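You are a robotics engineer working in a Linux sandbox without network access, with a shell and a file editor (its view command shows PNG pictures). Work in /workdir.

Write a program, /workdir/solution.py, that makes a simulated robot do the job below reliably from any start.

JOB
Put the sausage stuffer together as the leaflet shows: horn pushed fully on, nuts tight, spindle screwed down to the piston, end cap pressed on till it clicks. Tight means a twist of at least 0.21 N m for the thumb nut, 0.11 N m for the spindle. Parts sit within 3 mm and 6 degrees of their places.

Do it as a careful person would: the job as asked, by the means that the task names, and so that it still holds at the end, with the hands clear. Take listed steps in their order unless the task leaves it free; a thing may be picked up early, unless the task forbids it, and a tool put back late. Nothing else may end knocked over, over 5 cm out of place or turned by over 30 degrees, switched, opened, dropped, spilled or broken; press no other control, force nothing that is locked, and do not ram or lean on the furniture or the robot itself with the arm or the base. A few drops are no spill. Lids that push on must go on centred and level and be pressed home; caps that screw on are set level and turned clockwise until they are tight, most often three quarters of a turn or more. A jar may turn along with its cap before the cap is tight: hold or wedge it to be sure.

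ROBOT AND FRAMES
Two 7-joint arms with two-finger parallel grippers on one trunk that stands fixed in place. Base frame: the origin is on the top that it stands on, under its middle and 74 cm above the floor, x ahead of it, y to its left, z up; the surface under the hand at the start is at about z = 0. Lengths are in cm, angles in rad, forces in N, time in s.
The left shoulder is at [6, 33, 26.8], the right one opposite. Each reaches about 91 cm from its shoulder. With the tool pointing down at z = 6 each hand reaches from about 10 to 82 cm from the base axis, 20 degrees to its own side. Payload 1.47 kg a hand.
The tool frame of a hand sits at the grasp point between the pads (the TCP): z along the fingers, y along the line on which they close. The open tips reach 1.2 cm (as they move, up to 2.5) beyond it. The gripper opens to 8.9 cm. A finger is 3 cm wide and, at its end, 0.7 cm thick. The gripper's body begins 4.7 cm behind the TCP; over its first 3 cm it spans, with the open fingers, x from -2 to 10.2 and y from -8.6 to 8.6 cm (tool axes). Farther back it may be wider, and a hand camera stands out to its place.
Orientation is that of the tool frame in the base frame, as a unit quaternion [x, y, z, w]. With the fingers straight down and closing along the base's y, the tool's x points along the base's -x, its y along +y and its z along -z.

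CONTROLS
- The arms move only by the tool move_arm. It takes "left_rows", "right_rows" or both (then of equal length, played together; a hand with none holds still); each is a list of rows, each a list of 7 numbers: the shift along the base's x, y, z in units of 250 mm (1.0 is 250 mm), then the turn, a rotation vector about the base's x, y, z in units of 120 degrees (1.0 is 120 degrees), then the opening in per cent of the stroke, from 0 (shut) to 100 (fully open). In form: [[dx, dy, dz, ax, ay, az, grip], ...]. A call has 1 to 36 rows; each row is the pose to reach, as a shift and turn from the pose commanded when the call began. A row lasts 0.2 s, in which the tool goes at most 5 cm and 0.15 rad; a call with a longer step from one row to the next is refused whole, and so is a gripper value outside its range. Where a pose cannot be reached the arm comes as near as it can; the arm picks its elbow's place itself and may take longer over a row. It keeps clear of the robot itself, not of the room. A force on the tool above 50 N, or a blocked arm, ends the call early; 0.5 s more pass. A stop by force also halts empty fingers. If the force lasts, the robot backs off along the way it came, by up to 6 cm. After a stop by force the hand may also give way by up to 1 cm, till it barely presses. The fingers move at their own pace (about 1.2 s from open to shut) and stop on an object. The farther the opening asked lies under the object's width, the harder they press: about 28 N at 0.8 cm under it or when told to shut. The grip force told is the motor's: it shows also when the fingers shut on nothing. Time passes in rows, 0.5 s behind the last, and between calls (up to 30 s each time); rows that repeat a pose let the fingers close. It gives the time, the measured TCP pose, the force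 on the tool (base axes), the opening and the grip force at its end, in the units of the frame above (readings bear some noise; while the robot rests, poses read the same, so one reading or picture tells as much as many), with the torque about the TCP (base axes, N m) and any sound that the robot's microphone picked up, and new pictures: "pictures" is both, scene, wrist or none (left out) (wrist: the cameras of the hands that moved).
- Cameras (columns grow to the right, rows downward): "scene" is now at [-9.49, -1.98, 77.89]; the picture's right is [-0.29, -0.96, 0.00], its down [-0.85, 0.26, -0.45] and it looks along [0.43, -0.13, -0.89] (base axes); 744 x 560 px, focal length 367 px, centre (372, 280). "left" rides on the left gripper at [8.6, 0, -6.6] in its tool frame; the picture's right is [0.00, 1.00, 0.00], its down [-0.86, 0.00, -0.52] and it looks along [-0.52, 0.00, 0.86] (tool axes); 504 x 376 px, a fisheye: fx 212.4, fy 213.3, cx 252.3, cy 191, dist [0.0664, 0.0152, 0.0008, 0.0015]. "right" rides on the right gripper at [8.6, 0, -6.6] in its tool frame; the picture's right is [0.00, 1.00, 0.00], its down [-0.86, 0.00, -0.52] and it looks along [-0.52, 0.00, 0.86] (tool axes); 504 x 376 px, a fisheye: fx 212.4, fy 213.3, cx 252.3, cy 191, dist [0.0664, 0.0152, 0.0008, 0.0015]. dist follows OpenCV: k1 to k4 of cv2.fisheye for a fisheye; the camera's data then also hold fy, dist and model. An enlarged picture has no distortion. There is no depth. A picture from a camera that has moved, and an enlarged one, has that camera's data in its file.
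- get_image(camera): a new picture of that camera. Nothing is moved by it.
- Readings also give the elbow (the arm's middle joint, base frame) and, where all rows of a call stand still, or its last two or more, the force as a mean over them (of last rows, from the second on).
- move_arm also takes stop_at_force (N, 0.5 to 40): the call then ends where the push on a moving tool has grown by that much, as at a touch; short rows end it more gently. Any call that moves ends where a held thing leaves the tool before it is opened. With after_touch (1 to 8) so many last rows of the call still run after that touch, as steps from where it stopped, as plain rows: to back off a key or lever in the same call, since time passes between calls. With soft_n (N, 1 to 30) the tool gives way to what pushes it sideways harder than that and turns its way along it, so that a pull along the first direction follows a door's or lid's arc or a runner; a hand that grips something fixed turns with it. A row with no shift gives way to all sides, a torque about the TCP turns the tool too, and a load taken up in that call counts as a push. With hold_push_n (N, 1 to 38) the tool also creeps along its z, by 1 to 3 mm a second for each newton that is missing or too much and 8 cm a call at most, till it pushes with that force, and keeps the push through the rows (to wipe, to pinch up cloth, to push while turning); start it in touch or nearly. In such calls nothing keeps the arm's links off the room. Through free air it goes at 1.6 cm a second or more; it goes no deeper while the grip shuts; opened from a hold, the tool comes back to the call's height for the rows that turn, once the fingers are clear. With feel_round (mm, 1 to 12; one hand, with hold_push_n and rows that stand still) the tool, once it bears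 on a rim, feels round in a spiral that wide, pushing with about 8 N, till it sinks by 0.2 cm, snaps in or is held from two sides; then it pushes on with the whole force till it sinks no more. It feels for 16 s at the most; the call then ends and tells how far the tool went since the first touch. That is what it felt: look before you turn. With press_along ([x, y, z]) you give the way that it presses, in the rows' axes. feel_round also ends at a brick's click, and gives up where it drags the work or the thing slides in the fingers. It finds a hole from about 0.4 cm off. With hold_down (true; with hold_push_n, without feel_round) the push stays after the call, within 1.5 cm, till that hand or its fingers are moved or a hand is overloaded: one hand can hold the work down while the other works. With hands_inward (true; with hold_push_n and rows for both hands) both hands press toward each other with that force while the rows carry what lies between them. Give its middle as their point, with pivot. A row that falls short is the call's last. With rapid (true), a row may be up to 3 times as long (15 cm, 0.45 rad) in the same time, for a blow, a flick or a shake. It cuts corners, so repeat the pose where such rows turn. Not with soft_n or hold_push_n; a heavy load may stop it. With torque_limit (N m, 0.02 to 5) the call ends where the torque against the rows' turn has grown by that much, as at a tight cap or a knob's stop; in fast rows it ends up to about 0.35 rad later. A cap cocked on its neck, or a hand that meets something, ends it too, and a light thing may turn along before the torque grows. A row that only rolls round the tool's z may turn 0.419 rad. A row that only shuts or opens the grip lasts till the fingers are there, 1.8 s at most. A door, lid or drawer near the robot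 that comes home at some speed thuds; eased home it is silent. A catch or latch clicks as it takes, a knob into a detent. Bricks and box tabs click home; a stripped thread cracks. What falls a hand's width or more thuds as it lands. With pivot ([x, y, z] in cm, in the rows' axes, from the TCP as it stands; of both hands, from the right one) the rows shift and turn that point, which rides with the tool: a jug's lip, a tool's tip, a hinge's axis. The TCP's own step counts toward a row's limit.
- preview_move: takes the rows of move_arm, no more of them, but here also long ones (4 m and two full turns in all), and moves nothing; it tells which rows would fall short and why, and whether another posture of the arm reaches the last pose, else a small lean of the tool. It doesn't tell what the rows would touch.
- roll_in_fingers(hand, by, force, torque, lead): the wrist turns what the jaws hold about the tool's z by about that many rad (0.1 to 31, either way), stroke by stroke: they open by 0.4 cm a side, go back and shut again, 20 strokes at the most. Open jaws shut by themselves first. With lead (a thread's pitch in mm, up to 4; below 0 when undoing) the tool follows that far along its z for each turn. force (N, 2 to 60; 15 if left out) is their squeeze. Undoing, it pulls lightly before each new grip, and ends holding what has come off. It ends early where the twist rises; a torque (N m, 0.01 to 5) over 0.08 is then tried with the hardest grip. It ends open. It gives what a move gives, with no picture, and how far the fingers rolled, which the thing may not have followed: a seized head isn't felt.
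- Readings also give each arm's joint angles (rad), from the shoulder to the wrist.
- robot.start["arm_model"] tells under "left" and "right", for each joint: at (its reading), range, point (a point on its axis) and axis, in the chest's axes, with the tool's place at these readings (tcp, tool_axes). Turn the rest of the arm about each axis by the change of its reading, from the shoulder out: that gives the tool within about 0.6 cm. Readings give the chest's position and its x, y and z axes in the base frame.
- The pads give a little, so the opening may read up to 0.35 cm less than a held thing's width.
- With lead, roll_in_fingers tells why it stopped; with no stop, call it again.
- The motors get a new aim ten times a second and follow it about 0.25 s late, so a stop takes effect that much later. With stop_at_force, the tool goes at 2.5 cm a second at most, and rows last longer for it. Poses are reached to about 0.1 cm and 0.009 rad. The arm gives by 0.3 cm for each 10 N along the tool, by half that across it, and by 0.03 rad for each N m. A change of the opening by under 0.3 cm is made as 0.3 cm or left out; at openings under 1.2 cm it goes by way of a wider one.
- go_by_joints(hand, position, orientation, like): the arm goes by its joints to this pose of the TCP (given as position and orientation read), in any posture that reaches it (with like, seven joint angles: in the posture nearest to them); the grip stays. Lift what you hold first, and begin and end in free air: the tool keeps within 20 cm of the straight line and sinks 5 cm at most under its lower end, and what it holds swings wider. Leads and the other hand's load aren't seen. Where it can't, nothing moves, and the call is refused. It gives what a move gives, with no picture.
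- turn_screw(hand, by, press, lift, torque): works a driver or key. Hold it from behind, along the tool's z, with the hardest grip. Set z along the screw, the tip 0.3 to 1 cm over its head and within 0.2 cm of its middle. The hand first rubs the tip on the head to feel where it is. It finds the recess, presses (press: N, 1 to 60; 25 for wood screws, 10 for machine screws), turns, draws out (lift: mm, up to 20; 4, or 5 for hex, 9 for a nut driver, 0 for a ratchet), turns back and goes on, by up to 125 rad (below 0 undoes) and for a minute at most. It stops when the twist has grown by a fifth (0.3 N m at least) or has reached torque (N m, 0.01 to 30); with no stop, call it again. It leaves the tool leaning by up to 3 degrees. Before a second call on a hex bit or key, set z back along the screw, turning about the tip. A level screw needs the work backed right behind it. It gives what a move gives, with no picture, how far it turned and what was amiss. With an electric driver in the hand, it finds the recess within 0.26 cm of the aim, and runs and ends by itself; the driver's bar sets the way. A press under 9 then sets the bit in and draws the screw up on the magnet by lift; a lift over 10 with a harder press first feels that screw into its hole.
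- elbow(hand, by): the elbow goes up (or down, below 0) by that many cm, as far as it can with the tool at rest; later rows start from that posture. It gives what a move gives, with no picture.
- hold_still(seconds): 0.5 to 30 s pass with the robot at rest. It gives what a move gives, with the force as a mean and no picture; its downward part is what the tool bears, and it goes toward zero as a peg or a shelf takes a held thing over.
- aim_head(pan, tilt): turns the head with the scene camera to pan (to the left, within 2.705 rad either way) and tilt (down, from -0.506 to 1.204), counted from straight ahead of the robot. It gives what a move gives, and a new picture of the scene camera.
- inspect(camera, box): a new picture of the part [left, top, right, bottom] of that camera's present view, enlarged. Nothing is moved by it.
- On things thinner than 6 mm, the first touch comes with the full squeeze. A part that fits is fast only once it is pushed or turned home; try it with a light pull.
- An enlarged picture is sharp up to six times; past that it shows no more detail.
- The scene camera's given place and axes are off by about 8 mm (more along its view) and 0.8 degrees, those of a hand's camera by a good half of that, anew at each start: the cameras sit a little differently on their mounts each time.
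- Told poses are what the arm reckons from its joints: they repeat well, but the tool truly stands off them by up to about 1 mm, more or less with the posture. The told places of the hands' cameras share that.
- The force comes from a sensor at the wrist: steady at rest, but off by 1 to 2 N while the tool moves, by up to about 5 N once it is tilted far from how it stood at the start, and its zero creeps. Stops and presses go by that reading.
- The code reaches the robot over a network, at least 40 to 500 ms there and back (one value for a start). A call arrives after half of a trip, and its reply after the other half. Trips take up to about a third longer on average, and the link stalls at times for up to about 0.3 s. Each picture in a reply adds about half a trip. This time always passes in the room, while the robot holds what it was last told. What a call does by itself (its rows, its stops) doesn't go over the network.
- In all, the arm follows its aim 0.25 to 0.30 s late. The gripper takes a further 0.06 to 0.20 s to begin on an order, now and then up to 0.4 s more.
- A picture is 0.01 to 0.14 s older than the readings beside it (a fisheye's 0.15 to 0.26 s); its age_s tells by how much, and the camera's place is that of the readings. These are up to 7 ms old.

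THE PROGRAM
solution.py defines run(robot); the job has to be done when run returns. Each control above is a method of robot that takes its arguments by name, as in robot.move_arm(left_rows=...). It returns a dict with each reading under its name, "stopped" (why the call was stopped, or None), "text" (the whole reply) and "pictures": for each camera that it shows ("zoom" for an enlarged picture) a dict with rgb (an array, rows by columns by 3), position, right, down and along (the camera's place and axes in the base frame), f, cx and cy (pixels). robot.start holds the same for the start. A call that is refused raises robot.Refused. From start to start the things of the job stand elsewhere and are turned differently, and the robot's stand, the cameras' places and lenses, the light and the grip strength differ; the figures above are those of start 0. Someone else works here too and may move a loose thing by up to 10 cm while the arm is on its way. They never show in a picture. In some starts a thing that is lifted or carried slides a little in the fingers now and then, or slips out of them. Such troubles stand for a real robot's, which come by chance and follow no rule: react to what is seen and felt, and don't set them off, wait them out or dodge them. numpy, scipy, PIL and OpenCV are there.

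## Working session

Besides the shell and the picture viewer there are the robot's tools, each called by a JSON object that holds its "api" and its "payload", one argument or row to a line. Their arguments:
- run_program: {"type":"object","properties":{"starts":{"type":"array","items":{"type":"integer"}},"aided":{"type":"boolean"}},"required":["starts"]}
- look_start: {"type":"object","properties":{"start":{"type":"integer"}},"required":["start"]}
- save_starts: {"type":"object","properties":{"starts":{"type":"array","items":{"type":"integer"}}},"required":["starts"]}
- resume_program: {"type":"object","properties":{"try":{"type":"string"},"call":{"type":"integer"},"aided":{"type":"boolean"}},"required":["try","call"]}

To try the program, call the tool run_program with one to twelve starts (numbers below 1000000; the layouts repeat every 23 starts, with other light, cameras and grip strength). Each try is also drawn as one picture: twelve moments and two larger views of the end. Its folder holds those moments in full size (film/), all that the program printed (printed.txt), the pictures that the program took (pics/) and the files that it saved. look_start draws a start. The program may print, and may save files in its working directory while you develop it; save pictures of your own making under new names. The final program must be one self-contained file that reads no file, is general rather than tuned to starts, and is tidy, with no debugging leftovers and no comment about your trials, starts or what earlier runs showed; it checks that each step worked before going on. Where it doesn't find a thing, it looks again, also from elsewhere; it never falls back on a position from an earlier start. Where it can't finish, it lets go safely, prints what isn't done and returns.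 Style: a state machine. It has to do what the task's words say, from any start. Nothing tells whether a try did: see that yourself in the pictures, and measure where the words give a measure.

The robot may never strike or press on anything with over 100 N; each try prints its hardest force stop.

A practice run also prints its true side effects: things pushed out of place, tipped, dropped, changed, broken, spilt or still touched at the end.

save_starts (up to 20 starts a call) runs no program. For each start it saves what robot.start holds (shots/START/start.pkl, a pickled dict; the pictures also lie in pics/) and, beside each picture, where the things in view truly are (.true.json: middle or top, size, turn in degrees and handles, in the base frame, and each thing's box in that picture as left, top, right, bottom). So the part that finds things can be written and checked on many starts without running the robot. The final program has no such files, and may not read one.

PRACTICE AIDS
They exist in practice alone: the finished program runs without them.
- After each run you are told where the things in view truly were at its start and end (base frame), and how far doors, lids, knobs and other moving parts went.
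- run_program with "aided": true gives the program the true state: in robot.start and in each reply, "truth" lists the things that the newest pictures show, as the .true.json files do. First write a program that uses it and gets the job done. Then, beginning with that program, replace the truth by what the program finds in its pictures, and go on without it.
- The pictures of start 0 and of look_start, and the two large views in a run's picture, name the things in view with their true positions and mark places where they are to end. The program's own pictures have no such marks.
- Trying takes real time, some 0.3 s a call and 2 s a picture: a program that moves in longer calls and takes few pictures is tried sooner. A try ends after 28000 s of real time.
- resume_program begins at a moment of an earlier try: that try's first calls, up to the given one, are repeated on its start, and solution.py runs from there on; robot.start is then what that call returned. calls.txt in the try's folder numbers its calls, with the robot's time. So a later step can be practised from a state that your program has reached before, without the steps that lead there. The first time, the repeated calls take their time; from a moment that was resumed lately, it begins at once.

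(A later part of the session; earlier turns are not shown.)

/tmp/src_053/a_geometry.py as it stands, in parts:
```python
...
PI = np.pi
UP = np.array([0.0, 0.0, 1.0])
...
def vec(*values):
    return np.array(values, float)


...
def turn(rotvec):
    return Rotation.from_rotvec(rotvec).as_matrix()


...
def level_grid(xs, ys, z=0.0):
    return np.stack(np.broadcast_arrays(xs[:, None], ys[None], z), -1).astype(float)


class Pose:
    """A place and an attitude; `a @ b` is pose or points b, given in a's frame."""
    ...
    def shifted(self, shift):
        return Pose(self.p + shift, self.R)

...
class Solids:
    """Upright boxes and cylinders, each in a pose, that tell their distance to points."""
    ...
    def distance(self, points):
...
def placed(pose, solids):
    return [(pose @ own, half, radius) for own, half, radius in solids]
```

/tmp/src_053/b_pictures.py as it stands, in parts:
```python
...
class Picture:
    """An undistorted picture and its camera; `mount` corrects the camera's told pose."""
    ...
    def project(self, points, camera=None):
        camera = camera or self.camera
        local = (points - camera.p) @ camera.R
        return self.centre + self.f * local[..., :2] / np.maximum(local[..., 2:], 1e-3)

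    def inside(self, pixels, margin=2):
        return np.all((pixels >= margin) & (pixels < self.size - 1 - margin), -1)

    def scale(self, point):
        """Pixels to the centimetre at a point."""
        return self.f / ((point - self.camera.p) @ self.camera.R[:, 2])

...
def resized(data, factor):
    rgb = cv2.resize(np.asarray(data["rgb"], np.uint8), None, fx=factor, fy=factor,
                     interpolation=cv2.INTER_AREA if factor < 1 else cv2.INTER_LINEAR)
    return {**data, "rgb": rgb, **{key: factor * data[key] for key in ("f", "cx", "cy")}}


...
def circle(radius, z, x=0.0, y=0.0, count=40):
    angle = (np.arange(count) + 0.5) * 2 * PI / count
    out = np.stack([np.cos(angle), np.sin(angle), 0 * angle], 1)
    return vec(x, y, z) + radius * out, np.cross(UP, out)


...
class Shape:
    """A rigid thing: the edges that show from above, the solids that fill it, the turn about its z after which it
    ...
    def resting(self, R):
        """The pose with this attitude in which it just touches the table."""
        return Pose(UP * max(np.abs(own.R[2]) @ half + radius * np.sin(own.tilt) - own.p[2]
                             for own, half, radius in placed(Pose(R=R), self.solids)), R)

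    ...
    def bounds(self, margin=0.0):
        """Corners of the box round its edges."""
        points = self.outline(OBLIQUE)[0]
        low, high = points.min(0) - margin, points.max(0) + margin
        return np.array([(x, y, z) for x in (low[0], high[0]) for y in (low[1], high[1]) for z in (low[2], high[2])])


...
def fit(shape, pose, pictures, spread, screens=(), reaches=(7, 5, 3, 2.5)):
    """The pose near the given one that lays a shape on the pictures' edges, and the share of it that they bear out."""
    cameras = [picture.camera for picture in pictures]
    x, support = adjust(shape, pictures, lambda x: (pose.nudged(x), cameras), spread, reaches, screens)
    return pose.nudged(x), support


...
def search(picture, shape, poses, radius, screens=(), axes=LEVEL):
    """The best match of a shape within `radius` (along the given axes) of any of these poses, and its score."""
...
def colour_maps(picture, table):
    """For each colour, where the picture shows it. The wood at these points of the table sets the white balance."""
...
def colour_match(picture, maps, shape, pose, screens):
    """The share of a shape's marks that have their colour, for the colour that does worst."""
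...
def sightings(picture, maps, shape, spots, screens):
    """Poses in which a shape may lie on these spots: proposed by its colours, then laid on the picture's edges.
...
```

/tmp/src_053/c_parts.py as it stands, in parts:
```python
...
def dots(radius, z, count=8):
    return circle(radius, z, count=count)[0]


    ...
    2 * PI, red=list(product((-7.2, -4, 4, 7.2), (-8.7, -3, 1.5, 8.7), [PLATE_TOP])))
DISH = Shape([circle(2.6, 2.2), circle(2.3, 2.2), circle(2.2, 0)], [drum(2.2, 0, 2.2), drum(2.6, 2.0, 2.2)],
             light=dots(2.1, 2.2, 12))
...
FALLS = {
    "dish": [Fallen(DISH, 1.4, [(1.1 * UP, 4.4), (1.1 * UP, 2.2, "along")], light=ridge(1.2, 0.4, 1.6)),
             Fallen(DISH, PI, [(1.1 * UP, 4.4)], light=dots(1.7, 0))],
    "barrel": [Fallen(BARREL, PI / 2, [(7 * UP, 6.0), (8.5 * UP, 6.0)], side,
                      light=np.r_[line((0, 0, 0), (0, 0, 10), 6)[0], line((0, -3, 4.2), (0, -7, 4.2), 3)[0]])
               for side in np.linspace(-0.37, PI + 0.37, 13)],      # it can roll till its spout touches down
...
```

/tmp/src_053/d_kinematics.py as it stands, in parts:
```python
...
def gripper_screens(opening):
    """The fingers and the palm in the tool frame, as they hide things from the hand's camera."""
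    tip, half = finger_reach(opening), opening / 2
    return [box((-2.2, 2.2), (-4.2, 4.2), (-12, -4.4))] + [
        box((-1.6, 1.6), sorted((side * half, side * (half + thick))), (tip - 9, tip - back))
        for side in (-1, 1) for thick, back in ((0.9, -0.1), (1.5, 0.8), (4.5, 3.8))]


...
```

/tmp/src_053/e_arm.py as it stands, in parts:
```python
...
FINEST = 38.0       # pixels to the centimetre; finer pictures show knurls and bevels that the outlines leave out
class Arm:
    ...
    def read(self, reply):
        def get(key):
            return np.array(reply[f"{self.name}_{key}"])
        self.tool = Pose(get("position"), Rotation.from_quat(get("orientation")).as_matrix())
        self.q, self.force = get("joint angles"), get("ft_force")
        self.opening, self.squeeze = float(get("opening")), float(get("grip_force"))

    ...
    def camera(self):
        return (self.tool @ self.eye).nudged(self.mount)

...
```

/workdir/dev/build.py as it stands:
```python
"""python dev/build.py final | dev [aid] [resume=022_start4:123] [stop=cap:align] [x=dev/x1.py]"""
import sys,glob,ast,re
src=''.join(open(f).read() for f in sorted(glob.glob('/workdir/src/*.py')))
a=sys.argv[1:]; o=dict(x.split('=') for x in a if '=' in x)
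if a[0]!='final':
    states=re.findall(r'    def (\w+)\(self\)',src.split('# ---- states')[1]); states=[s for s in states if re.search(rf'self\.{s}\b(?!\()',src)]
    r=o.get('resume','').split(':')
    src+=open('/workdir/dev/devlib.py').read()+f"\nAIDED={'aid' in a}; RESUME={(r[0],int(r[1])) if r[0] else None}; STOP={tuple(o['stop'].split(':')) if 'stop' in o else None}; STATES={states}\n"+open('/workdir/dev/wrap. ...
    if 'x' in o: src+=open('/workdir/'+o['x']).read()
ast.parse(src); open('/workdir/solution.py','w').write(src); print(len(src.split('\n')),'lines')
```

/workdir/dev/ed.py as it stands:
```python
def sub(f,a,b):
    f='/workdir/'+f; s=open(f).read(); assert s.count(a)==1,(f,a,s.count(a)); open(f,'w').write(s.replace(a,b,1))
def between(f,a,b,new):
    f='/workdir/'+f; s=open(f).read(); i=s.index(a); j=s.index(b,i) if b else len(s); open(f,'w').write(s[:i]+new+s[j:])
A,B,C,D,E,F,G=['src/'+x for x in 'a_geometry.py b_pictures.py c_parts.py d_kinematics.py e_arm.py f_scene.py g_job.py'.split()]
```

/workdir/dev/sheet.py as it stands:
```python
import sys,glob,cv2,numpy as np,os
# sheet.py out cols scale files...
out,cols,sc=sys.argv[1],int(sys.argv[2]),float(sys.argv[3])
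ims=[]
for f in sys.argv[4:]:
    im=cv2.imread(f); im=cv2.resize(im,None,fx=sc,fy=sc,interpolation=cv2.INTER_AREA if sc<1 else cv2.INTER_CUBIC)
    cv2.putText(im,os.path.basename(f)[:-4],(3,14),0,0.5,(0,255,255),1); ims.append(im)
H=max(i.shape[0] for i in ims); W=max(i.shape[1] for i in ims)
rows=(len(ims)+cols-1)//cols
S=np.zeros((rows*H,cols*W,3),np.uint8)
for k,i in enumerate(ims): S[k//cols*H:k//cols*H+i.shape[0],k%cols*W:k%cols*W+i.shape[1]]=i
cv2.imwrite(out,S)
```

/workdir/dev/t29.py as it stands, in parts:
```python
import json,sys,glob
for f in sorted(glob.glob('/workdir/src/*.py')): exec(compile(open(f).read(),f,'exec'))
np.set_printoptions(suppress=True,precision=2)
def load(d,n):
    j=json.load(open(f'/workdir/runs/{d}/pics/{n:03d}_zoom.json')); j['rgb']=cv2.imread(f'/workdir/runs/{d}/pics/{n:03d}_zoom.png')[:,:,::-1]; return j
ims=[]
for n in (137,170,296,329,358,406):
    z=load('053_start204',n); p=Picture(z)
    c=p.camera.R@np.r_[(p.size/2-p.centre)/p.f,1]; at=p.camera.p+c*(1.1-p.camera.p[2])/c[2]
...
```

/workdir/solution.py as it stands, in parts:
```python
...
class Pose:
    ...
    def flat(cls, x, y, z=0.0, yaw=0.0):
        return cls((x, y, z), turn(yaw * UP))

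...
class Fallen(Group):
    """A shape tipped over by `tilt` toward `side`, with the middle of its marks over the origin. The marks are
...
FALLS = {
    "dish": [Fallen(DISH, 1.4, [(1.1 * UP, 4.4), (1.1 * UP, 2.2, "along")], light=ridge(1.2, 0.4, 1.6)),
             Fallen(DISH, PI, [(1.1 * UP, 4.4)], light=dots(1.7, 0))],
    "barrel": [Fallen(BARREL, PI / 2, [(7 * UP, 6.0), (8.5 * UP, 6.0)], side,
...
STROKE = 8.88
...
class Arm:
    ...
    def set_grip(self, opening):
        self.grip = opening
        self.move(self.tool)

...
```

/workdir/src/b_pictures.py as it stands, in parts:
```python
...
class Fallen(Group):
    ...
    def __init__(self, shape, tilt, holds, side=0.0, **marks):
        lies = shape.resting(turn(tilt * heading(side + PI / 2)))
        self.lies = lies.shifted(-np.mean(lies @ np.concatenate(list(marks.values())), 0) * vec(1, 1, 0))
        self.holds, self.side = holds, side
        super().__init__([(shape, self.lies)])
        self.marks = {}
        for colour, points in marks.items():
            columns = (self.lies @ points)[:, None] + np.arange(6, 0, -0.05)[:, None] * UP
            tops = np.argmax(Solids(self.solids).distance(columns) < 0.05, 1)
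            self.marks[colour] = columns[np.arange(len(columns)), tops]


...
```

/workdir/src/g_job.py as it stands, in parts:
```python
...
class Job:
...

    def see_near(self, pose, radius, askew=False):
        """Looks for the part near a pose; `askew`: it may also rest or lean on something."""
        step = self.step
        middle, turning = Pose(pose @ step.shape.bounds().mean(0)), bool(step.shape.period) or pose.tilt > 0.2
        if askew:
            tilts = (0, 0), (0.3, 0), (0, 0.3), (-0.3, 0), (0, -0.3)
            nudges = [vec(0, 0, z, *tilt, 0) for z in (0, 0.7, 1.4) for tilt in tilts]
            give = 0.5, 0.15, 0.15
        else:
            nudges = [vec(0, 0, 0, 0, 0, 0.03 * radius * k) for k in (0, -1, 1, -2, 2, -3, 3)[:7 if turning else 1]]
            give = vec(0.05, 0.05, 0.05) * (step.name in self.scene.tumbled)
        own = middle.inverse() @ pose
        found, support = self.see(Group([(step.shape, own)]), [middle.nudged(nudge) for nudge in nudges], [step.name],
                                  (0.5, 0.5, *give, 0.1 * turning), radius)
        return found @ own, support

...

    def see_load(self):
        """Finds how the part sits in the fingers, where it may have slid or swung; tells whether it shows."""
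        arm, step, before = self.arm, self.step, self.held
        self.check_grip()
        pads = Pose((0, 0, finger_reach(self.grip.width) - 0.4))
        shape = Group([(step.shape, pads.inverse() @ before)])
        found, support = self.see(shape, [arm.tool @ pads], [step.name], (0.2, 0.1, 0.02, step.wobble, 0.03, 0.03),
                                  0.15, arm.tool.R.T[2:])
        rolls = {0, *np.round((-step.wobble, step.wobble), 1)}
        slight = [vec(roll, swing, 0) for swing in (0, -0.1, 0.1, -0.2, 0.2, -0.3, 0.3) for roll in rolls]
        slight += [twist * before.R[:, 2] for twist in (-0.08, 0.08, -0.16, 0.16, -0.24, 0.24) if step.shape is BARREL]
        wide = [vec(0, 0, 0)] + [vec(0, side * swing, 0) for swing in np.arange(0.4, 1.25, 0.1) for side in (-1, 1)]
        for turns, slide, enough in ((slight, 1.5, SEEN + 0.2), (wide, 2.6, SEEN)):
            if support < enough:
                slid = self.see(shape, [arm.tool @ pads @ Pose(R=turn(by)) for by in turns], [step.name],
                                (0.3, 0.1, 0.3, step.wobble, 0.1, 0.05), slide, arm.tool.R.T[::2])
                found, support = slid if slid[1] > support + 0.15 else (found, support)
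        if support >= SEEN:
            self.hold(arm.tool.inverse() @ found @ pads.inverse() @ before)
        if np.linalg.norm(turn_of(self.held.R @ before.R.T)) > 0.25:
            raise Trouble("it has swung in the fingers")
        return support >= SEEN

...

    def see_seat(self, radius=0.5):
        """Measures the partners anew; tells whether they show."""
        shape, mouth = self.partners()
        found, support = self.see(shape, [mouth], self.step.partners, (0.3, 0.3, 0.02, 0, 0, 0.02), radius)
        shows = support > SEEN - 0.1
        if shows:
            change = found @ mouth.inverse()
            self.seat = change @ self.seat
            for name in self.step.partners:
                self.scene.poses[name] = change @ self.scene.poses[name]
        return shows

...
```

```bash
cd /workdir; cat > dev/t30.py <<'E'
import json,sys,glob,pickle
for f in sorted(glob.glob('/workdir/src/*.py')): exec(compile(open(f).read(),f,'exec'))
np.set_printoptions(suppress=True,precision=2,linewidth=200)
def load(d,n):
    j=json.load(open(f'/workdir/runs/{d}/pics/{n:03d}_zoom.json')); j['rgb']=cv2.imread(f'/workdir/runs/{d}/pics/{n:03d}_zoom.png')[:,:,::-1]; return j
def dish(r,z): return Shape(DISH.edges[:2]+[circle(r,z)],DISH.solids,light=dots(2.1,2.2,12))
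pics=[]
for n in (137,138,170,171,204,236,296,329,358,362,406,421):
    z=load('053_start204',n); p=Picture(z)
    c=p.camera.R@np.r_[(p.size/2-p.centre)/p.f,1]; at=p.camera.p+c*(1.1-p.camera.p[2])/c[2]
    dist=np.linalg.norm(at-p.camera.p); pics.append((Picture(resized(z,min(1,FINEST*dist/z['f']))),at))
old=[]
for f in sorted(glob.glob('/workdir/runs/0[34][0-9]_*/v*_dish_see_*.jpg')):
    if 'see_seat' in f: continue
    k=pickle.load(open(f[:f.rindex('/')]+'/p'+f[f.rindex('/')+2:][:4]+'.pkl','rb'))
    if k['who']!='see_near' and k['who']!='see_load': continue
    R=k['told'][1]; p=Picture(dict(rgb=k['rgb'],right=R[:,0],down=R[:,1],along=R[:,2],position=k['told'][0],f=k['f'],cx=k['centre'][0]+.5,cy=k['centre'][1]+.5)); p.camera=Pose(*k['camera'])
    if k['who']=='see_near':
        Q=Pose(*k['pose']); old.append((f,p,Q@Pose(-DISH.bounds().mean(0)),placed(Pose(*k['tool']),gripper_screens(k['opening']))))
old=old[-70:]; print(len(old),'stored views; tilted:',[(o[0].split('/')[3],round(o[2].tilt,1)) for o in old if o[2].tilt>.5])
ref=None
for r,z in [(2.2,0),(2.3,.1),(2.33,.12),(2.35,.15),(2.37,.17),(2.4,.2)]:
    D=dish(r,z); out=[]
    for p,at in pics:
        pose=D.resting(turn(vec(0,PI,0))).shifted(at*vec(1,1,0))
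        pose=search(p,D,[pose],1.5)[0]; pose,sup=fit(D,pose,[p],(.5,.5,.05,.05,.05,0)); out.append(sup)
    res=[fit(D,Q,[p],(.5,.5,0,0,0,0),scr) for f,p,Q,scr in old]; sup=np.array([s for _,s in res]); at=np.array([q.p for q,_ in res]); ref=at if ref is None else ref
    print(r,z,np.array(out),'| stored: mean',sup.mean().round(3),'low',np.sort(sup)[:5],'shift max',np.abs(at-ref).max().round(3))
E
OMP_NUM_THREADS=1 python dev/t30.py; grep -h -E "open 4\.49" runs/03[69]_*/log.txt runs/040_*/log.txt | cut -c1-220 | head -3
```

```text
59 stored views; tilted: []
2.2 0 [0.31 0.36 0.4  0.4  0.38 0.34 0.49 0.44 0.69 0.5  0.34 0.42] | stored: mean 0.814 low [0.63 0.72 0.73 0.73 0.76] shift max 0.0
2.3 0.1 [0.45 0.41 0.42 0.41 0.44 0.52 0.52 0.43 0.47 0.35 0.49 0.39] | stored: mean 0.919 low [0.69 0.76 0.78 0.78 0.8 ] shift max 0.053
2.33 0.12 [0.51 0.49 0.51 0.5  0.52 0.53 0.49 0.43 0.41 0.37 0.48 0.49] | stored: mean 0.803 low [0.66 0.71 0.73 0.74 0.74] shift max 0.058
2.35 0.15 [0.54 0.47 0.5  0.52 0.43 0.48 0.48 0.49 0.41 0.36 0.46 0.49] | stored: mean 0.786 low [0.62 0.69 0.72 0.72 0.74] shift max 0.056
2.37 0.17 [0.49 0.49 0.54 0.53 0.55 0.5  0.54 0.52 0.38 0.34 0.47 0.49] | stored: mean 0.783 low [0.53 0.7  0.72 0.72 0.72] shift max 0.055
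2.4 0.2 [0.48 0.47 0.48 0.58 0.5  0.59 0.68 0.59 0.42 0.31 0.59 0.61] | stored: mean 0.79 low [0.52 0.68 0.7  0.72 0.72] shift max 0.054
   #100 move_arm right stop_at_force=8.0 ->  row 4 (right hand): the held thing left the tool [23.66  3.53 11.18] F [-0.2, 0.2, -0.5] M [-0.03, -0.03, 0.01] open 4.49 0.1
   #101 move_arm right stop_at_force=8.0 ->  [23.63  3.7   5.62] F [0.2, -0.1, 0.1] M [0.02, 0.04, 0.0] open 4.49 0.1
   #401 roll_in_fingers right lead=1.25 torque=0.33 by=31.0 ->  [34.64 -1.57 17.38] F [-1.0, -0.5, -0.3] M [0.08, -0.12, 0.02] open 4.49 0.1
```

```bash
cd /workdir; cat > /tmp/t31.py <<'E'
s=open('/workdir/dev/t30.py').read().split('ref=None')[0]; exec(s)
for r,z in [(2.2,0),(2.3,.05),(2.3,.1),(2.3,.15),(2.33,.1),(2.33,.15),(2.35,.1),(2.35,.15),(2.37,.15),(2.4,.15)]:
    D=dish(r,z); out=[]; dz=[]
    for p,at in pics:
        best=(None,0)
        for up in (0,.3,.6,-.3):
            pose=D.resting(turn(vec(0,PI,0))).shifted(at*vec(1,1,0)+up*UP)
            pose=search(p,D,[pose],1.5)[0]; best=max(best,fit(D,pose,[p],(.5,.5,.5,.02,.02,0)),key=lambda b:b[1])
        out.append(best[1]); dz.append(best[0].p[2]-2.2)
    sup=np.array([fit(D,Q,[p],(.5,.5,0,0,0,0),scr)[1] for f,p,Q,scr in old])
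    print(r,z,np.array(out),'dz',np.array(dz).round(1),'stored',sup.mean().round(2))
for n in (137,296,329,358,406): print(n,load('053_start204',n)['position'])
E
OMP_NUM_THREADS=1 python /tmp/t31.py; grep -n "aim_head\|move_arm" runs/053_start204/calls.txt | sed -n 8,24p | cut -c1-100
```

```text
59 stored views; tilted: []
2.2 0 [0.7  0.71 0.72 0.71 0.74 0.67 0.69 0.64 0.69 0.75 0.67 0.68] dz [ 1.   1.   1.   1.   1.   0.9  0.9  0.9  0.1 -0.3  1.   0.9] stored 0.81
2.3 0.05 [0.89 0.87 0.87 0.89 0.89 0.85 0.91 0.86 0.88 0.88 0.87 0.89] dz [ 0.8  0.8  0.8  0.8  0.8  0.8  0.7  0.7 -0.7 -0.8  0.8  0.7] stored 0.85
2.3 0.1 [0.89 0.87 0.87 0.89 0.89 0.86 0.91 0.86 0.9  0.88 0.88 0.89] dz [ 0.8  0.8  0.8  0.8  0.8  0.8  0.8  0.7 -0.7 -0.7  0.9  0.8] stored 0.92
2.3 0.15 [0.9  0.89 0.89 0.9  0.91 0.86 0.9  0.86 0.9  0.88 0.89 0.89] dz [ 0.9  0.9  0.9  0.9  0.9  0.9  0.8  0.8 -0.6 -0.7  0.9  0.8] stored 0.92
2.33 0.1 [0.9  0.89 0.89 0.9  0.89 0.8  0.89 0.85 0.88 0.87 0.84 0.89] dz [ 0.6  0.7  0.7  0.6  0.7  0.7  0.6  0.6 -0.9 -0.9  0.7  0.6] stored 0.8
2.33 0.15 [0.9  0.9  0.89 0.9  0.91 0.86 0.89 0.86 0.88 0.87 0.87 0.89] dz [ 0.7  0.8  0.7  0.7  0.7  0.7  0.6  0.6 -0.8 -0.8  0.8  0.7] stored 0.86
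2.35 0.1 [0.83 0.86 0.83 0.84 0.86 0.8  0.84 0.81 0.82 0.87 0.81 0.85] dz [ 0.5  0.6  0.5  0.5  0.6  0.5  0.4  0.4 -1.1 -1.   0.6  0.5] stored 0.79
2.35 0.15 [0.89 0.87 0.87 0.89 0.88 0.8  0.89 0.83 0.85 0.87 0.82 0.89] dz [ 0.6  0.7  0.6  0.6  0.6  0.6  0.5  0.5 -1.  -0.9  0.7  0.6] stored 0.79
2.37 0.15 [0.78 0.78 0.79 0.8  0.79 0.74 0.84 0.78 0.78 0.84 0.7  0.77] dz [ 0.4  0.5  0.5  0.5  0.6  0.5  0.4  0.4 -1.2 -1.   0.6  0.5] stored 0.79
2.4 0.15 [0.63 0.62 0.62 0.66 0.66 0.58 0.73 0.63 0.75 0.68 0.57 0.63] dz [ 0.4  0.4  0.3  0.4  0.5  0.3  0.2  0.3 -1.4 -1.1  0.5  0.4] stored 0.8
137 [17.44, -40.65, 23.1]
296 [19.85, -45.34, 24.94]
329 [23.59, -46.35, 24.9]
358 [17.88, -40.44, 25.94]
406 [28.49, -38.8, 23.11]
88:88 116.4 s move_arm
93:93 127.3 s move_arm
95:95 129.7 s move_arm
96:96 131.4 s move_arm
97:97 133.4 s move_arm
98:98 136.9 s move_arm
100:100 139.8 s move_arm
101:101 141.0 s move_arm
102:102 142.2 s move_arm
103:103 143.9 s move_arm
107:107 150.4 s move_arm
118:118 164.7 s move_arm
119:119 166.0 s move_arm
120:120 167.7 s move_arm
126:126 176.9 s aim_head
133:133 184.2 s move_arm
139:139 193.9 s move_arm
```

```bash
cd /workdir; cat > dev/t31.py <<'E'
import json,sys,glob,pickle
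for f in sorted(glob.glob('/workdir/src/*.py')): exec(compile(open(f).read(),f,'exec'))
np.set_printoptions(suppress=True,precision=2,linewidth=200)
def load(d,n):
    j=json.load(open(f'/workdir/runs/{d}/pics/{n:03d}_zoom.json')); j['rgb']=cv2.imread(f'/workdir/runs/{d}/pics/{n:03d}_zoom.png')[:,:,::-1]; return j
calls=open('/workdir/runs/053_start204/calls.txt').read().split('\n'); print(calls[120:125])
for n,at in ((125,(24.3,-34.6)),(144,(24.3,-34.6)),(161,(24.3,-34.6)),(178,(24.3,-34.6)),(195,(24.3,-34.6)),(211,(24.3,-34.6)),(313,(24,-38.3)),(321,(24,-38.3)),(416,(21,-34.4))):
    z=load('053_start204',n); at=vec(*at,0)
    spots=at+level_grid(np.arange(-9,9,.5),np.arange(-9,9,.5)).reshape(-1,3)
    for along in (0,):
        p=Picture(z,vec(0,0,along,0,0,0)); sp=spots[p.inside(p.project(spots))]
        if len(sp)<50: print(n,'not in view'); continue
        maps=colour_maps(p,sp[::7]); out=[]
        for shape in [DISH]+FALLS['dish']:
            r=[(round(float(s*colour_match(p,maps,shape,Q,[])),2),round(float(s),2)) for Q,s in sightings(p,maps,shape,sp,[]) if np.linalg.norm(Q.p-at)<2.5]
            out.append(max(r,default=None))
        print(n,np.array(z['position']),'scale',round(p.scale(at),1),'upright/side/over',out)
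E
OMP_NUM_THREADS=1 python dev/t31.py
```

```text
['121 169.2 s go_by_joints', '122 170.2 s hold_still', '123 170.3 s inspect', '124 174.4 s go_by_joints', '125 175.8 s go_by_joints']
125 [ 26.71 -36.68  32.66] scale 15.0 upright/side/over [(0.25, 0.31), (0.24, 0.24), (0.37, 0.73)]
144 [ 21.77 -38.34  32.74] scale 13.0 upright/side/over [(0.47, 0.47), (0.24, 0.33), (0.26, 0.53)]
161 [ 27.47 -35.97  32.65] scale 14.7 upright/side/over [(0.53, 0.55), (0.25, 0.25), (0.32, 0.7)]
178 [ 21.79 -38.3   32.71] scale 13.0 upright/side/over [(0.49, 0.49), (0.26, 0.26), (0.24, 0.51)]
195 [ 27.53 -36.13  32.69] scale 14.8 upright/side/over [(0.44, 0.45), (0.25, 0.25), (0.34, 0.72)]
211 [ 21.79 -38.31  32.72] scale 13.0 upright/side/over [(0.46, 0.46), (0.24, 0.24), (0.26, 0.52)]
313 [ 26.29 -48.9   19.96] scale 44.4 upright/side/over [(0.08, 0.17), (0.16, 0.16), None]
321 [ 26.46 -43.29  32.64] scale 13.3 upright/side/over [(0.33, 0.39), (0.25, 0.25), (0.37, 0.77)]
416 [ 19.14 -38.26  32.72] scale 13.0 upright/side/over [(0.43, 0.43), (0.24, 0.28), (0.25, 0.49)]
```

```bash
cd /workdir; cat > /tmp/t32.py <<'E'
import glob
for f in sorted(glob.glob('/workdir/src/*.py')): exec(compile(open(f).read(),f,'exec'))
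np.set_printoptions(suppress=True,precision=2,linewidth=200)
for name,falls in FALLS.items():
    for k,s in enumerate(falls):
        for c,m in s.marks.items():
            d=Solids(s.solids).distance(m)
            if k<3 or (d>.1).any(): print(name,k,c,len(m),'afloat',(d>.1).sum(),'z',m[:,2].min().round(2),m[:,2].max().round(2))
E
python /tmp/t32.py
```

```text
dish 0 light 6 afloat 0 z 4.19 5.14
dish 1 light 8 afloat 8 z 8.2 8.2
barrel 0 light 9 afloat 0 z 1.73 6.0
barrel 1 light 9 afloat 0 z 3.57 6.0
barrel 2 light 9 afloat 0 z 4.94 6.0
horn 0 light 7 afloat 0 z 1.61 2.67
piston 0 light 5 afloat 0 z 3.54 5.29
piston 1 light 5 afloat 0 z 2.13 4.54
crossbar 0 red 6 afloat 0 z 3.2 3.2
first nut 0 brass 6 afloat 0 z 2.78 2.98
first nut 1 brass 8 afloat 0 z 0.9 0.9
second nut 0 brass 6 afloat 0 z 2.78 2.98
second nut 1 brass 8 afloat 0 z 0.9 0.9
spindle 0 light 6 afloat 0 z 1.64 2.84
ring 0 brass 6 afloat 0 z 2.45 2.6
crank 0 black 4 afloat 0 z 2.34 2.69
crank 0 light 4 afloat 0 z 2.03 2.68
crank 1 black 4 afloat 0 z 2.34 2.69
crank 1 light 4 afloat 0 z 2.03 2.68
cap 0 black 6 afloat 0 z 2.1 2.2
cap 1 black 8 afloat 0 z 1.7 1.7
```

```bash
cd /workdir; cat > /tmp/e3.py <<'E'
exec(open('/workdir/dev/ed.py').read())
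sub(B,'np.arange(6, 0, -0.05)[:, None] * UP','np.linspace(6, 0, 121)[:, None] * UP')
sub(C,'circle(2.3, 2.2), circle(2.2, 0)]','circle(2.3, 2.2), circle(2.3, 0.12)]')
E
python /tmp/e3.py; python /tmp/t32.py | grep -v "afloat 0"; python /tmp/t32.py | grep dish; OMP_NUM_THREADS=1 python dev/t31.py | tail -9; awk 'length>120' src/*.py
python - <<'E'
import json,numpy as np
for n in (108,111,452,453,462,477,481,489,496,510,519,526,530,531):
    d=json.load(open(f'/workdir/runs/053_start204/pics/{n:03d}_zoom.json')); p=np.array(d['position'])
    c=np.array(d['along'])+np.array(d['right'])*(252-d['cx'])/d['f']+np.array(d['down'])*(252-d['cy'])/d['f']
    print(n,p,(p+c*(1.1-p[2])/c[2]).round(1),round(d['f']))
E
python dev/sheet.py pics/s.png 4 0.7 runs/053_start204/pics/{452,462,477,489,496,510,519,526}_zoom.png
```

```text
dish 0 light 6 afloat 0 z 4.19 5.14
dish 1 light 8 afloat 0 z 2.2 2.25
125 [ 26.71 -36.68  32.66] scale 15.0 upright/side/over [(0.37, 0.39), (0.26, 0.26), (0.65, 0.65)]
144 [ 21.77 -38.34  32.74] scale 13.0 upright/side/over [(0.44, 0.44), (0.24, 0.24), (0.7, 0.7)]
161 [ 27.47 -35.97  32.65] scale 14.7 upright/side/over [(0.5, 0.52), (0.24, 0.24), (0.65, 0.65)]
178 [ 21.79 -38.3   32.71] scale 13.0 upright/side/over [(0.45, 0.45), (0.23, 0.23), (0.65, 0.65)]
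195 [ 27.53 -36.13  32.69] scale 14.8 upright/side/over [(0.45, 0.47), (0.25, 0.25), (0.64, 0.64)]
211 [ 21.79 -38.31  32.72] scale 13.0 upright/side/over [(0.44, 0.44), (0.27, 0.27), (0.68, 0.68)]
313 [ 26.29 -48.9   19.96] scale 44.4 upright/side/over [(0.08, 0.16), (0.15, 0.15), (0.35, 0.35)]
321 [ 26.46 -43.29  32.64] scale 13.3 upright/side/over [(0.4, 0.41), (0.24, 0.24), (0.62, 0.62)]
416 [ 19.14 -38.26  32.72] scale 13.0 upright/side/over [(0.44, 0.44), (0.24, 0.24), (0.67, 0.67)]
108 [ 21.58 -50.54  18.4 ] [ 11.9 -45.9   1.1] 882
111 [ 22.98 -51.16   8.63] [ 11.9 -45.5   1.1] 1065
452 [ 28.41 -38.8   23.12] [ 20.7 -33.9   1.1] 1112
453 [ 28.41 -38.8   23.13] [ 20.8 -34.    1.1] 1111
462 [ 19.14 -38.19  32.71] [ 19.5 -37.7   1.1] 394
477 [ 17.64 -39.87  32.74] [ 18.  -39.4   1.1] 393
481 [ 30.99 -36.48  32.76] [ 31.4 -35.5   1.1] 391
489 [ 32.31 -27.22  32.7 ] [ 32.9 -28.2   1.1] 408
496 [  9.23 -28.2   40.61] [ 10.7 -27.4   1.1] 559
510 [ 16.31 -31.35  32.64] [ 16.9 -31.7   1.1] 410
519 [ -8.63 -33.69  40.69] [ -1.6 -32.4   1.1] 562
526 [ 11.72 -21.83  32.81] [  8.8 -22.6   1.1] 372
530 [ 31.64 -17.    17.66] [ 18.7 -12.1   1.1] 800
531 [ 31.63 -17.    17.66] [ 18.7 -12.1   1.1] 800
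```

View /workdir/pics/s.png

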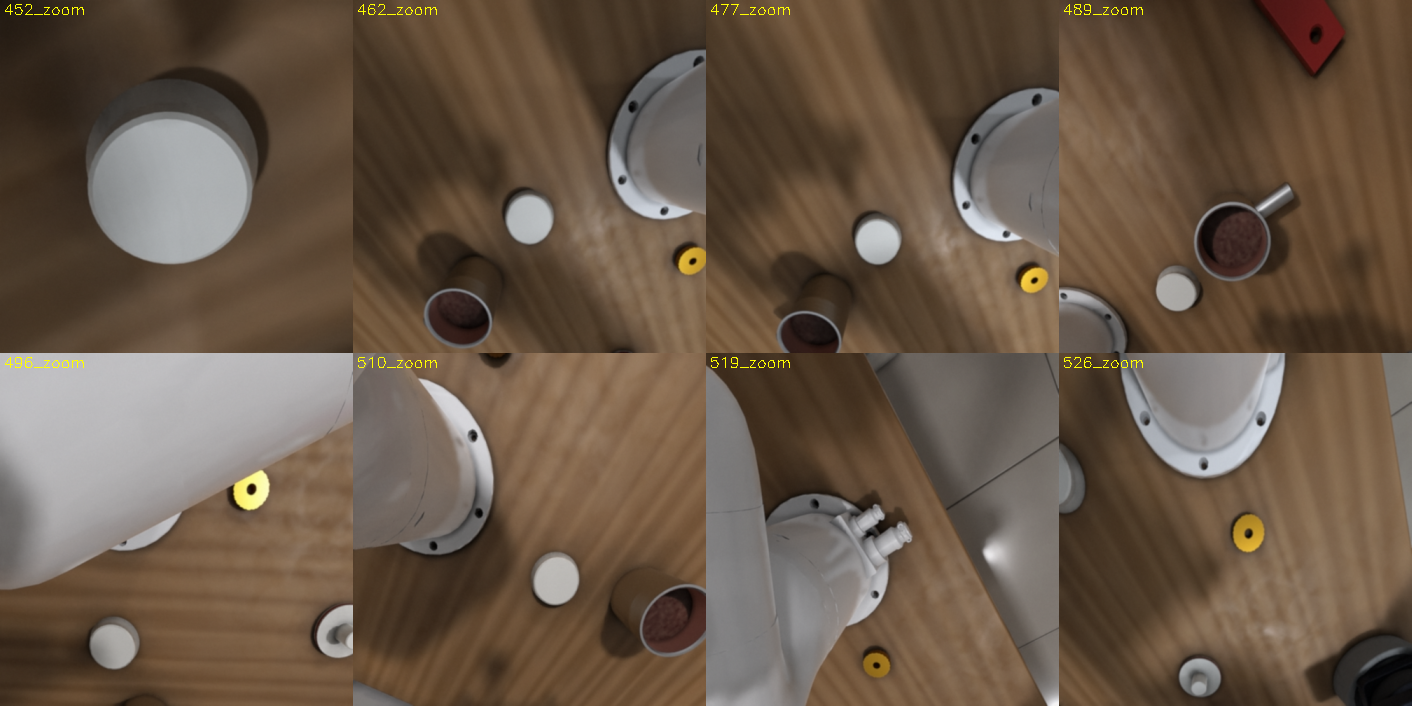

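```bash
cd /workdir; cat > /tmp/e4.py <<'E'
exec(open('/workdir/dev/ed.py').read())
sub(C,'[(1.1 * UP, 4.4), (1.1 * UP, 2.2, "along")]','[(1.1 * UP, 5.0), (1.1 * UP, 2.2, "along")]')
sub(C,'Fallen(DISH, PI, [(1.1 * UP, 4.4)]','Fallen(DISH, PI, [(1.1 * UP, 5.0)]')
E
python /tmp/e4.py
cat > dev/x10.py <<'E'

_run=run
def run(robot):
    robot.start["pictures"] = {name: robot.get_image(camera=name)["pictures"][name] for name in ("scene", "left", "right")}
    _run(robot)
def experiment(j):
    j.scene.lost["dish"] = Pose.flat(20,-38,0,0); j.scene.tumbled.add("dish")
    for a in j.cell.arms.values(): a.set_grip(STROKE)
    j.run()
E
python dev/build.py dev stop=barrel:approach x=dev/x10.py
```

```text
2432 lines
```

{"api": "resume_program", "payload": {
  "try": "053_start204",
  "call": 126
}}

```text
start 204: the program ran to its end; ended at 446 s after 181 calls; force stops 1, the hardest at 54 N; side effects: none; picture: runs/054_start204/film.png
truly, at the start (base frame, cm): stuffer base middle [28.6, 3.0, 7.9], turned -93.0 degrees; drip dish middle [12.1, -44.9, 1.1], turned -9.0 degrees; stuffer barrel middle [31.8, -31.3, 5.0], turned 94.0 degrees; stuffing horn middle [20.7, 23.2, 2.7], turned -74.0 degrees; piston middle [19.7, -11.0, 2.1], turned -87.0 degrees; crossbar middle [41.0, -16.9, 0.6], turned -71.0 degrees; spacer ring middle [44.4, -3.8, 0.4], turned -10.0 degrees; crank middle [42.4, 8.0, 2.2], turned 88.0 degrees; thumb nut middle [33.3, -10.5, 0.7], turned 60.0 degrees; thumb nut middle [7.6, -21.7, 0.7], turned -134.0 degrees; spindle middle [22.4, 16.9, 6.6], turned -74.0 degrees; end cap middle [41.5, 36.0, 0.9], turned 26.0 degrees; leaflet middle [60.6, 2.1, 13.3], turned -90.0 degrees; parts rest middle [21.4, 20.3, 1.6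], turned -74.0 degrees
truly, at the end (base frame, cm): stuffer base middle [28.6, 3.0, 7.9], turned -93.0 degrees; drip dish middle [22.4, 3.4, 2.1], turned 92.0 degrees; stuffer barrel middle [31.8, -31.3, 5.0], turned 94.0 degrees; stuffing horn middle [20.7, 23.2, 2.7], turned -74.0 degrees; piston middle [19.7, -11.0, 2.1], turned -87.0 degrees; crossbar middle [41.0, -16.9, 0.6], turned -71.0 degrees; spacer ring middle [44.4, -3.8, 0.4], turned -10.0 degrees; crank middle [42.4, 8.0, 2.2], turned 88.0 degrees; thumb nut middle [33.3, -10.5, 0.7], turned 60.0 degrees; thumb nut middle [7.6, -21.7, 0.7], turned -134.0 degrees; spindle middle [22.4, 16.9, 6.6], turned -74.0 degrees; end cap middle [41.5, 36.0, 0.9], turned 26.0 degrees; parts rest middle [21.4, 20.3, 1.6], turned -74.0 degrees; leaflet middle [60.6, 2.1, 13.3], turned -90.0 degrees
dish: it lies too badly for this grasp
dish: it isn't where it was
dish: it isn't where it was
```

```bash
cd /workdir; sed -n '/dish approach/,$p' runs/054_start204/log.txt | cut -c1-230; ls runs/054_start204/v*
```

```text
#65 t=258 real=92 dish approach right
   #71 see_near sup 0.92 d [-0.   -0.06  0.01] [ 0.  -0.2 -3.4] at [ 23.6  -34.54   1.05] -3.4
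   TROUBLE it lies too badly for this grasp
#71 t=271 real=103 dish recover right
#73 t=274 real=105 dish seek right
#73 t=274 real=105 dish approach right
   #83 see_near sup 0.89 d [ 0.02  0.   -0.04] [ 0.1  0.1 10.3] at [ 23.62 -34.54   1.01] 10.3
#83 t=290 real=118 dish take left
   #84 move_arm left stop_at_force=8.0 ->  [ 23.64 -34.52   6.37] F [0.0, -0.5, -0.3] M [0.07, -0.01, -0.01] open 6.39 0.0
   #85 see_near sup 0.94 d [ 0.02  0.03 -0.02] [ 0.1 -0.   2.6] at [ 23.65 -34.52   0.99] 2.6
   #86 move_arm left stop_at_force=8.0 ->  [ 23.62 -34.54   2.75] F [-0.3, -0.6, -0.3] M [0.08, -0.04, -0.01] open 6.39 0.0
#88 t=303 real=128 dish carry left
#88 t=303 real=128 dish set_down left
   #97 see_load sup 0.71 d [0.07 0.01 0.11] [ 0.4 -1.3 -0. ] at [36.13 19.27 15.62] 60.7
   #98 move_arm left stop_at_force=8.0 ->  row 13 (left hand): the force on the tool passed its limit at 54 N (the readings are from after the stop) [36.8  19.98 10.08] F [0.4, -0.8, -1.1] M [0.14, 0.03, 0.0] open 4.79 26.6
   #99 move_arm left stop_at_force=3.0 ->  row 2 (left hand): force [36.88 20.07 10.17] F [0.5, 1.8, -0.6] M [-0.1, 0.02, 0.0] open 4.79 27.1
#101 t=327 real=157 dish approach left
   #105 see_near sup 0.39 d [ 1.02  1.75 -0.03] [-0.8  0.3  0. ] at [37.82 21.91  1.13] 0.0
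   #106 see_near sup 0.38 d [ 1.03  1.84 -0.17] [0.1 0.2 0. ] at [37.83 21.99  0.99] 0.0
   TROUBLE it isn't where it was
#106 t=331 real=163 dish recover left
#108 t=335 real=165 dish seek left
#108 t=335 real=165 dish hunt left
   #112 hunt found {'dish': (37.8, 22.0, 2.2, 0, 179)} lost []
#112 t=339 real=171 dish seek left
#112 t=339 real=171 dish approach left
   #119 see_near sup 0.91 d [-0.06  0.02  0.01] [  0.2   0.2 -10.3] at [37.71 22.02  1.05] -10.3
#119 t=352 real=182 dish take right
   #120 move_arm right stop_at_force=8.0 ->  [40.25 19.28  4.89] F [0.1, -0.4, -0.8] M [0.09, 0.08, -0.02] open 6.36 0.0
   #121 see_near sup 0.89 d [ 0.05  0.   -0.02] [-0.  0.  0.] at [37.76 22.03  1.03] 0.0
   #122 move_arm right stop_at_force=8.0 ->  [38.43 21.48  2.88] F [-0.2, -0.1, -0.6] M [0.06, 0.04, -0.03] open 6.36 0.0
#124 t=365 real=192 dish carry right
#124 t=365 real=192 dish set_down right
   #132 see_load sup 0.89 d [-0.1   0.04  0.03] [-0.1 -0.3 -0.2] at [36.24 20.45 15.21] 149.0
   #133 move_arm right stop_at_force=8.0 ->  [37.08 19.89 14.31] F [0.4, -0.1, -0.6] M [0.01, 0.1, -0.01] open 4.91 27.5
   #134 move_arm right stop_at_force=3.0 ->  [37.12 19.75 14.31] F [0.2, -0.6, -0.9] M [0.06, 0.1, -0.06] open 4.91 27.0
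   #135 move_arm right  ->  [37.12 19.75 14.31] F [0.3, -0.2, -0.7] M [0.01, 0.11, -0.01] open 6.39 0.2 heard: thud
#136 t=384 real=212 dish approach right
   #143 see_near sup 0.05 d [-1.8   0.35  0.  ] [0.3 0.3 0. ] at [35.   20.5   1.16] 0.0
   #144 see_near sup 0.07 d [-1.54  0.9   0.01] [-17.2  -1.6   0.2] at [35.26 21.05  1.17] 0.2
   TROUBLE it isn't where it was
#144 t=394 real=221 dish recover left
#146 t=398 real=223 dish seek left
#146 t=398 real=223 dish hunt left
   #150 hunt found {'dish': (31.2, 23.6, 0.0, 0, 0)} lost []
#150 t=402 real=229 dish seek left
#150 t=402 real=229 dish approach left
   #157 see_near sup 0.89 d [-0.01 -0.04 -0.01] [0.1 0.3 0. ] at [31.22 23.59  1.15] 0.0
#157 t=414 real=237 dish take right
   #158 move_arm right stop_at_force=8.0 ->  [31.22 23.48  6.83] F [-0.6, 0.5, -0.9] M [-0.08, -0.08, 0.0] open 6.72 0.0
   #159 see_near sup 0.90 d [ 0.01  0.01 -0.03] [-0.1 -0.2  0. ] at [31.23 23.6   1.12] 0.0
   #160 move_arm right stop_at_force=8.0 ->  [31.21 23.65  3.32] F [-0.6, 0.6, -0.8] M [-0.1, -0.08, 0.0] open 6.72 0.0
#162 t=425 real=245 dish carry right
#164 t=430 real=249 dish align right
   #167 see_load sup 0.80 d [ 0.   -0.04 -0.08] [ 1.9 -0.2 -0. ] at [22.3   3.34 14.61] 13.1
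   #168 see_seat sup 0.64 d [-0.01  0.01 -0.  ] [ 0.   0.  -0.1] at [22.23  3.37  1.9 ] -3.2
   #169 move_arm right stop_at_force=8.0 ->  [22.21  3.31  6.21] F [-0.8, -0.2, -1.1] M [0.0, -0.11, 0.01] open 5.08 15.5
   #170 move_arm right stop_at_force=8.0 ->  [22.23  3.48  5.65] F [-0.7, 0.1, -1.1] M [-0.02, -0.09, 0.01] open 5.08 16.1
   #171 move_arm right stop_at_force=8.0 ->  [22.23  3.36  5.66] F [-0.8, 0.4, -1.0] M [-0.06, -0.11, 0.0] open 5.08 15.7
   #172 move_arm right stop_at_force=8.0 ->  [22.22  3.37  5.54] F [-0.3, 0.5, -0.9] M [-0.07, -0.04, 0.0] open 5.08 15.6
#172 t=440 real=260 dish insert right
   #173 move_arm right stop_at_force=5.0 soft_n=1.5 ->  row 7 (right hand): force [22.24  3.4   4.26] F [-0.5, 0.5, -0.4] M [-0.1, -0.07, 0.0] open 5.08 15.1
   #175 see_load sup 0.87 d [ 0.    0.03 -0.01] [ 0.1  0.  -0. ] at [22.25  3.3   2.45] 0.7
#175 t=443 real=264 dish release right
   #178 look sup 0.93 d [ 0.04 -0.03 -0.03] [0.  0.  2.4] at [22.27  3.33  0.97] -0.8
#178 t=446 real=267 barrel seek right
#178 t=446 real=267 barrel approach right
runs/054_start204/v0010_survey.jpg
runs/054_start204/v0016_dish_calibrate.jpg
runs/054_start204/v0020_dish_calibrate.jpg
runs/054_start204/v0024_dish_calibrate.jpg
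runs/054_start204/v0028_dish_calibrate.jpg
runs/054_start204/v0036_dish_calibrate.jpg
runs/054_start204/v0040_dish_calibrate.jpg
runs/054_start204/v0044_dish_calibrate.jpg
runs/054_start204/v0048_dish_calibrate.jpg
runs/054_start204/v0059_survey.jpg
runs/054_start204/v0065_hunt.jpg
runs/054_start204/v0071_dish_see_near.jpg
runs/054_start204/v0083_dish_see_near.jpg
runs/054_start204/v0085_dish_see_near.jpg
runs/054_start204/v0097_dish_see_load.jpg
runs/054_start204/v0105_dish_see_near.jpg
runs/054_start204/v0106_dish_see_near.jpg
runs/054_start204/v0112_hunt.jpg
runs/054_start204/v0119_dish_see_near.jpg
runs/054_start204/v0121_dish_see_near.jpg
runs/054_start204/v0132_dish_see_load.jpg
runs/054_start204/v0143_dish_see_near.jpg
runs/054_start204/v0144_dish_see_near.jpg
runs/054_start204/v0150_hunt.jpg
runs/054_start204/v0157_dish_see_near.jpg
runs/054_start204/v0159_dish_see_near.jpg
runs/054_start204/v0167_dish_see_load.jpg
runs/054_start204/v0168_dish_see_seat.jpg
runs/054_start204/v0175_dish_see_load.jpg
runs/054_start204/v0178_dish_look.jpg
```

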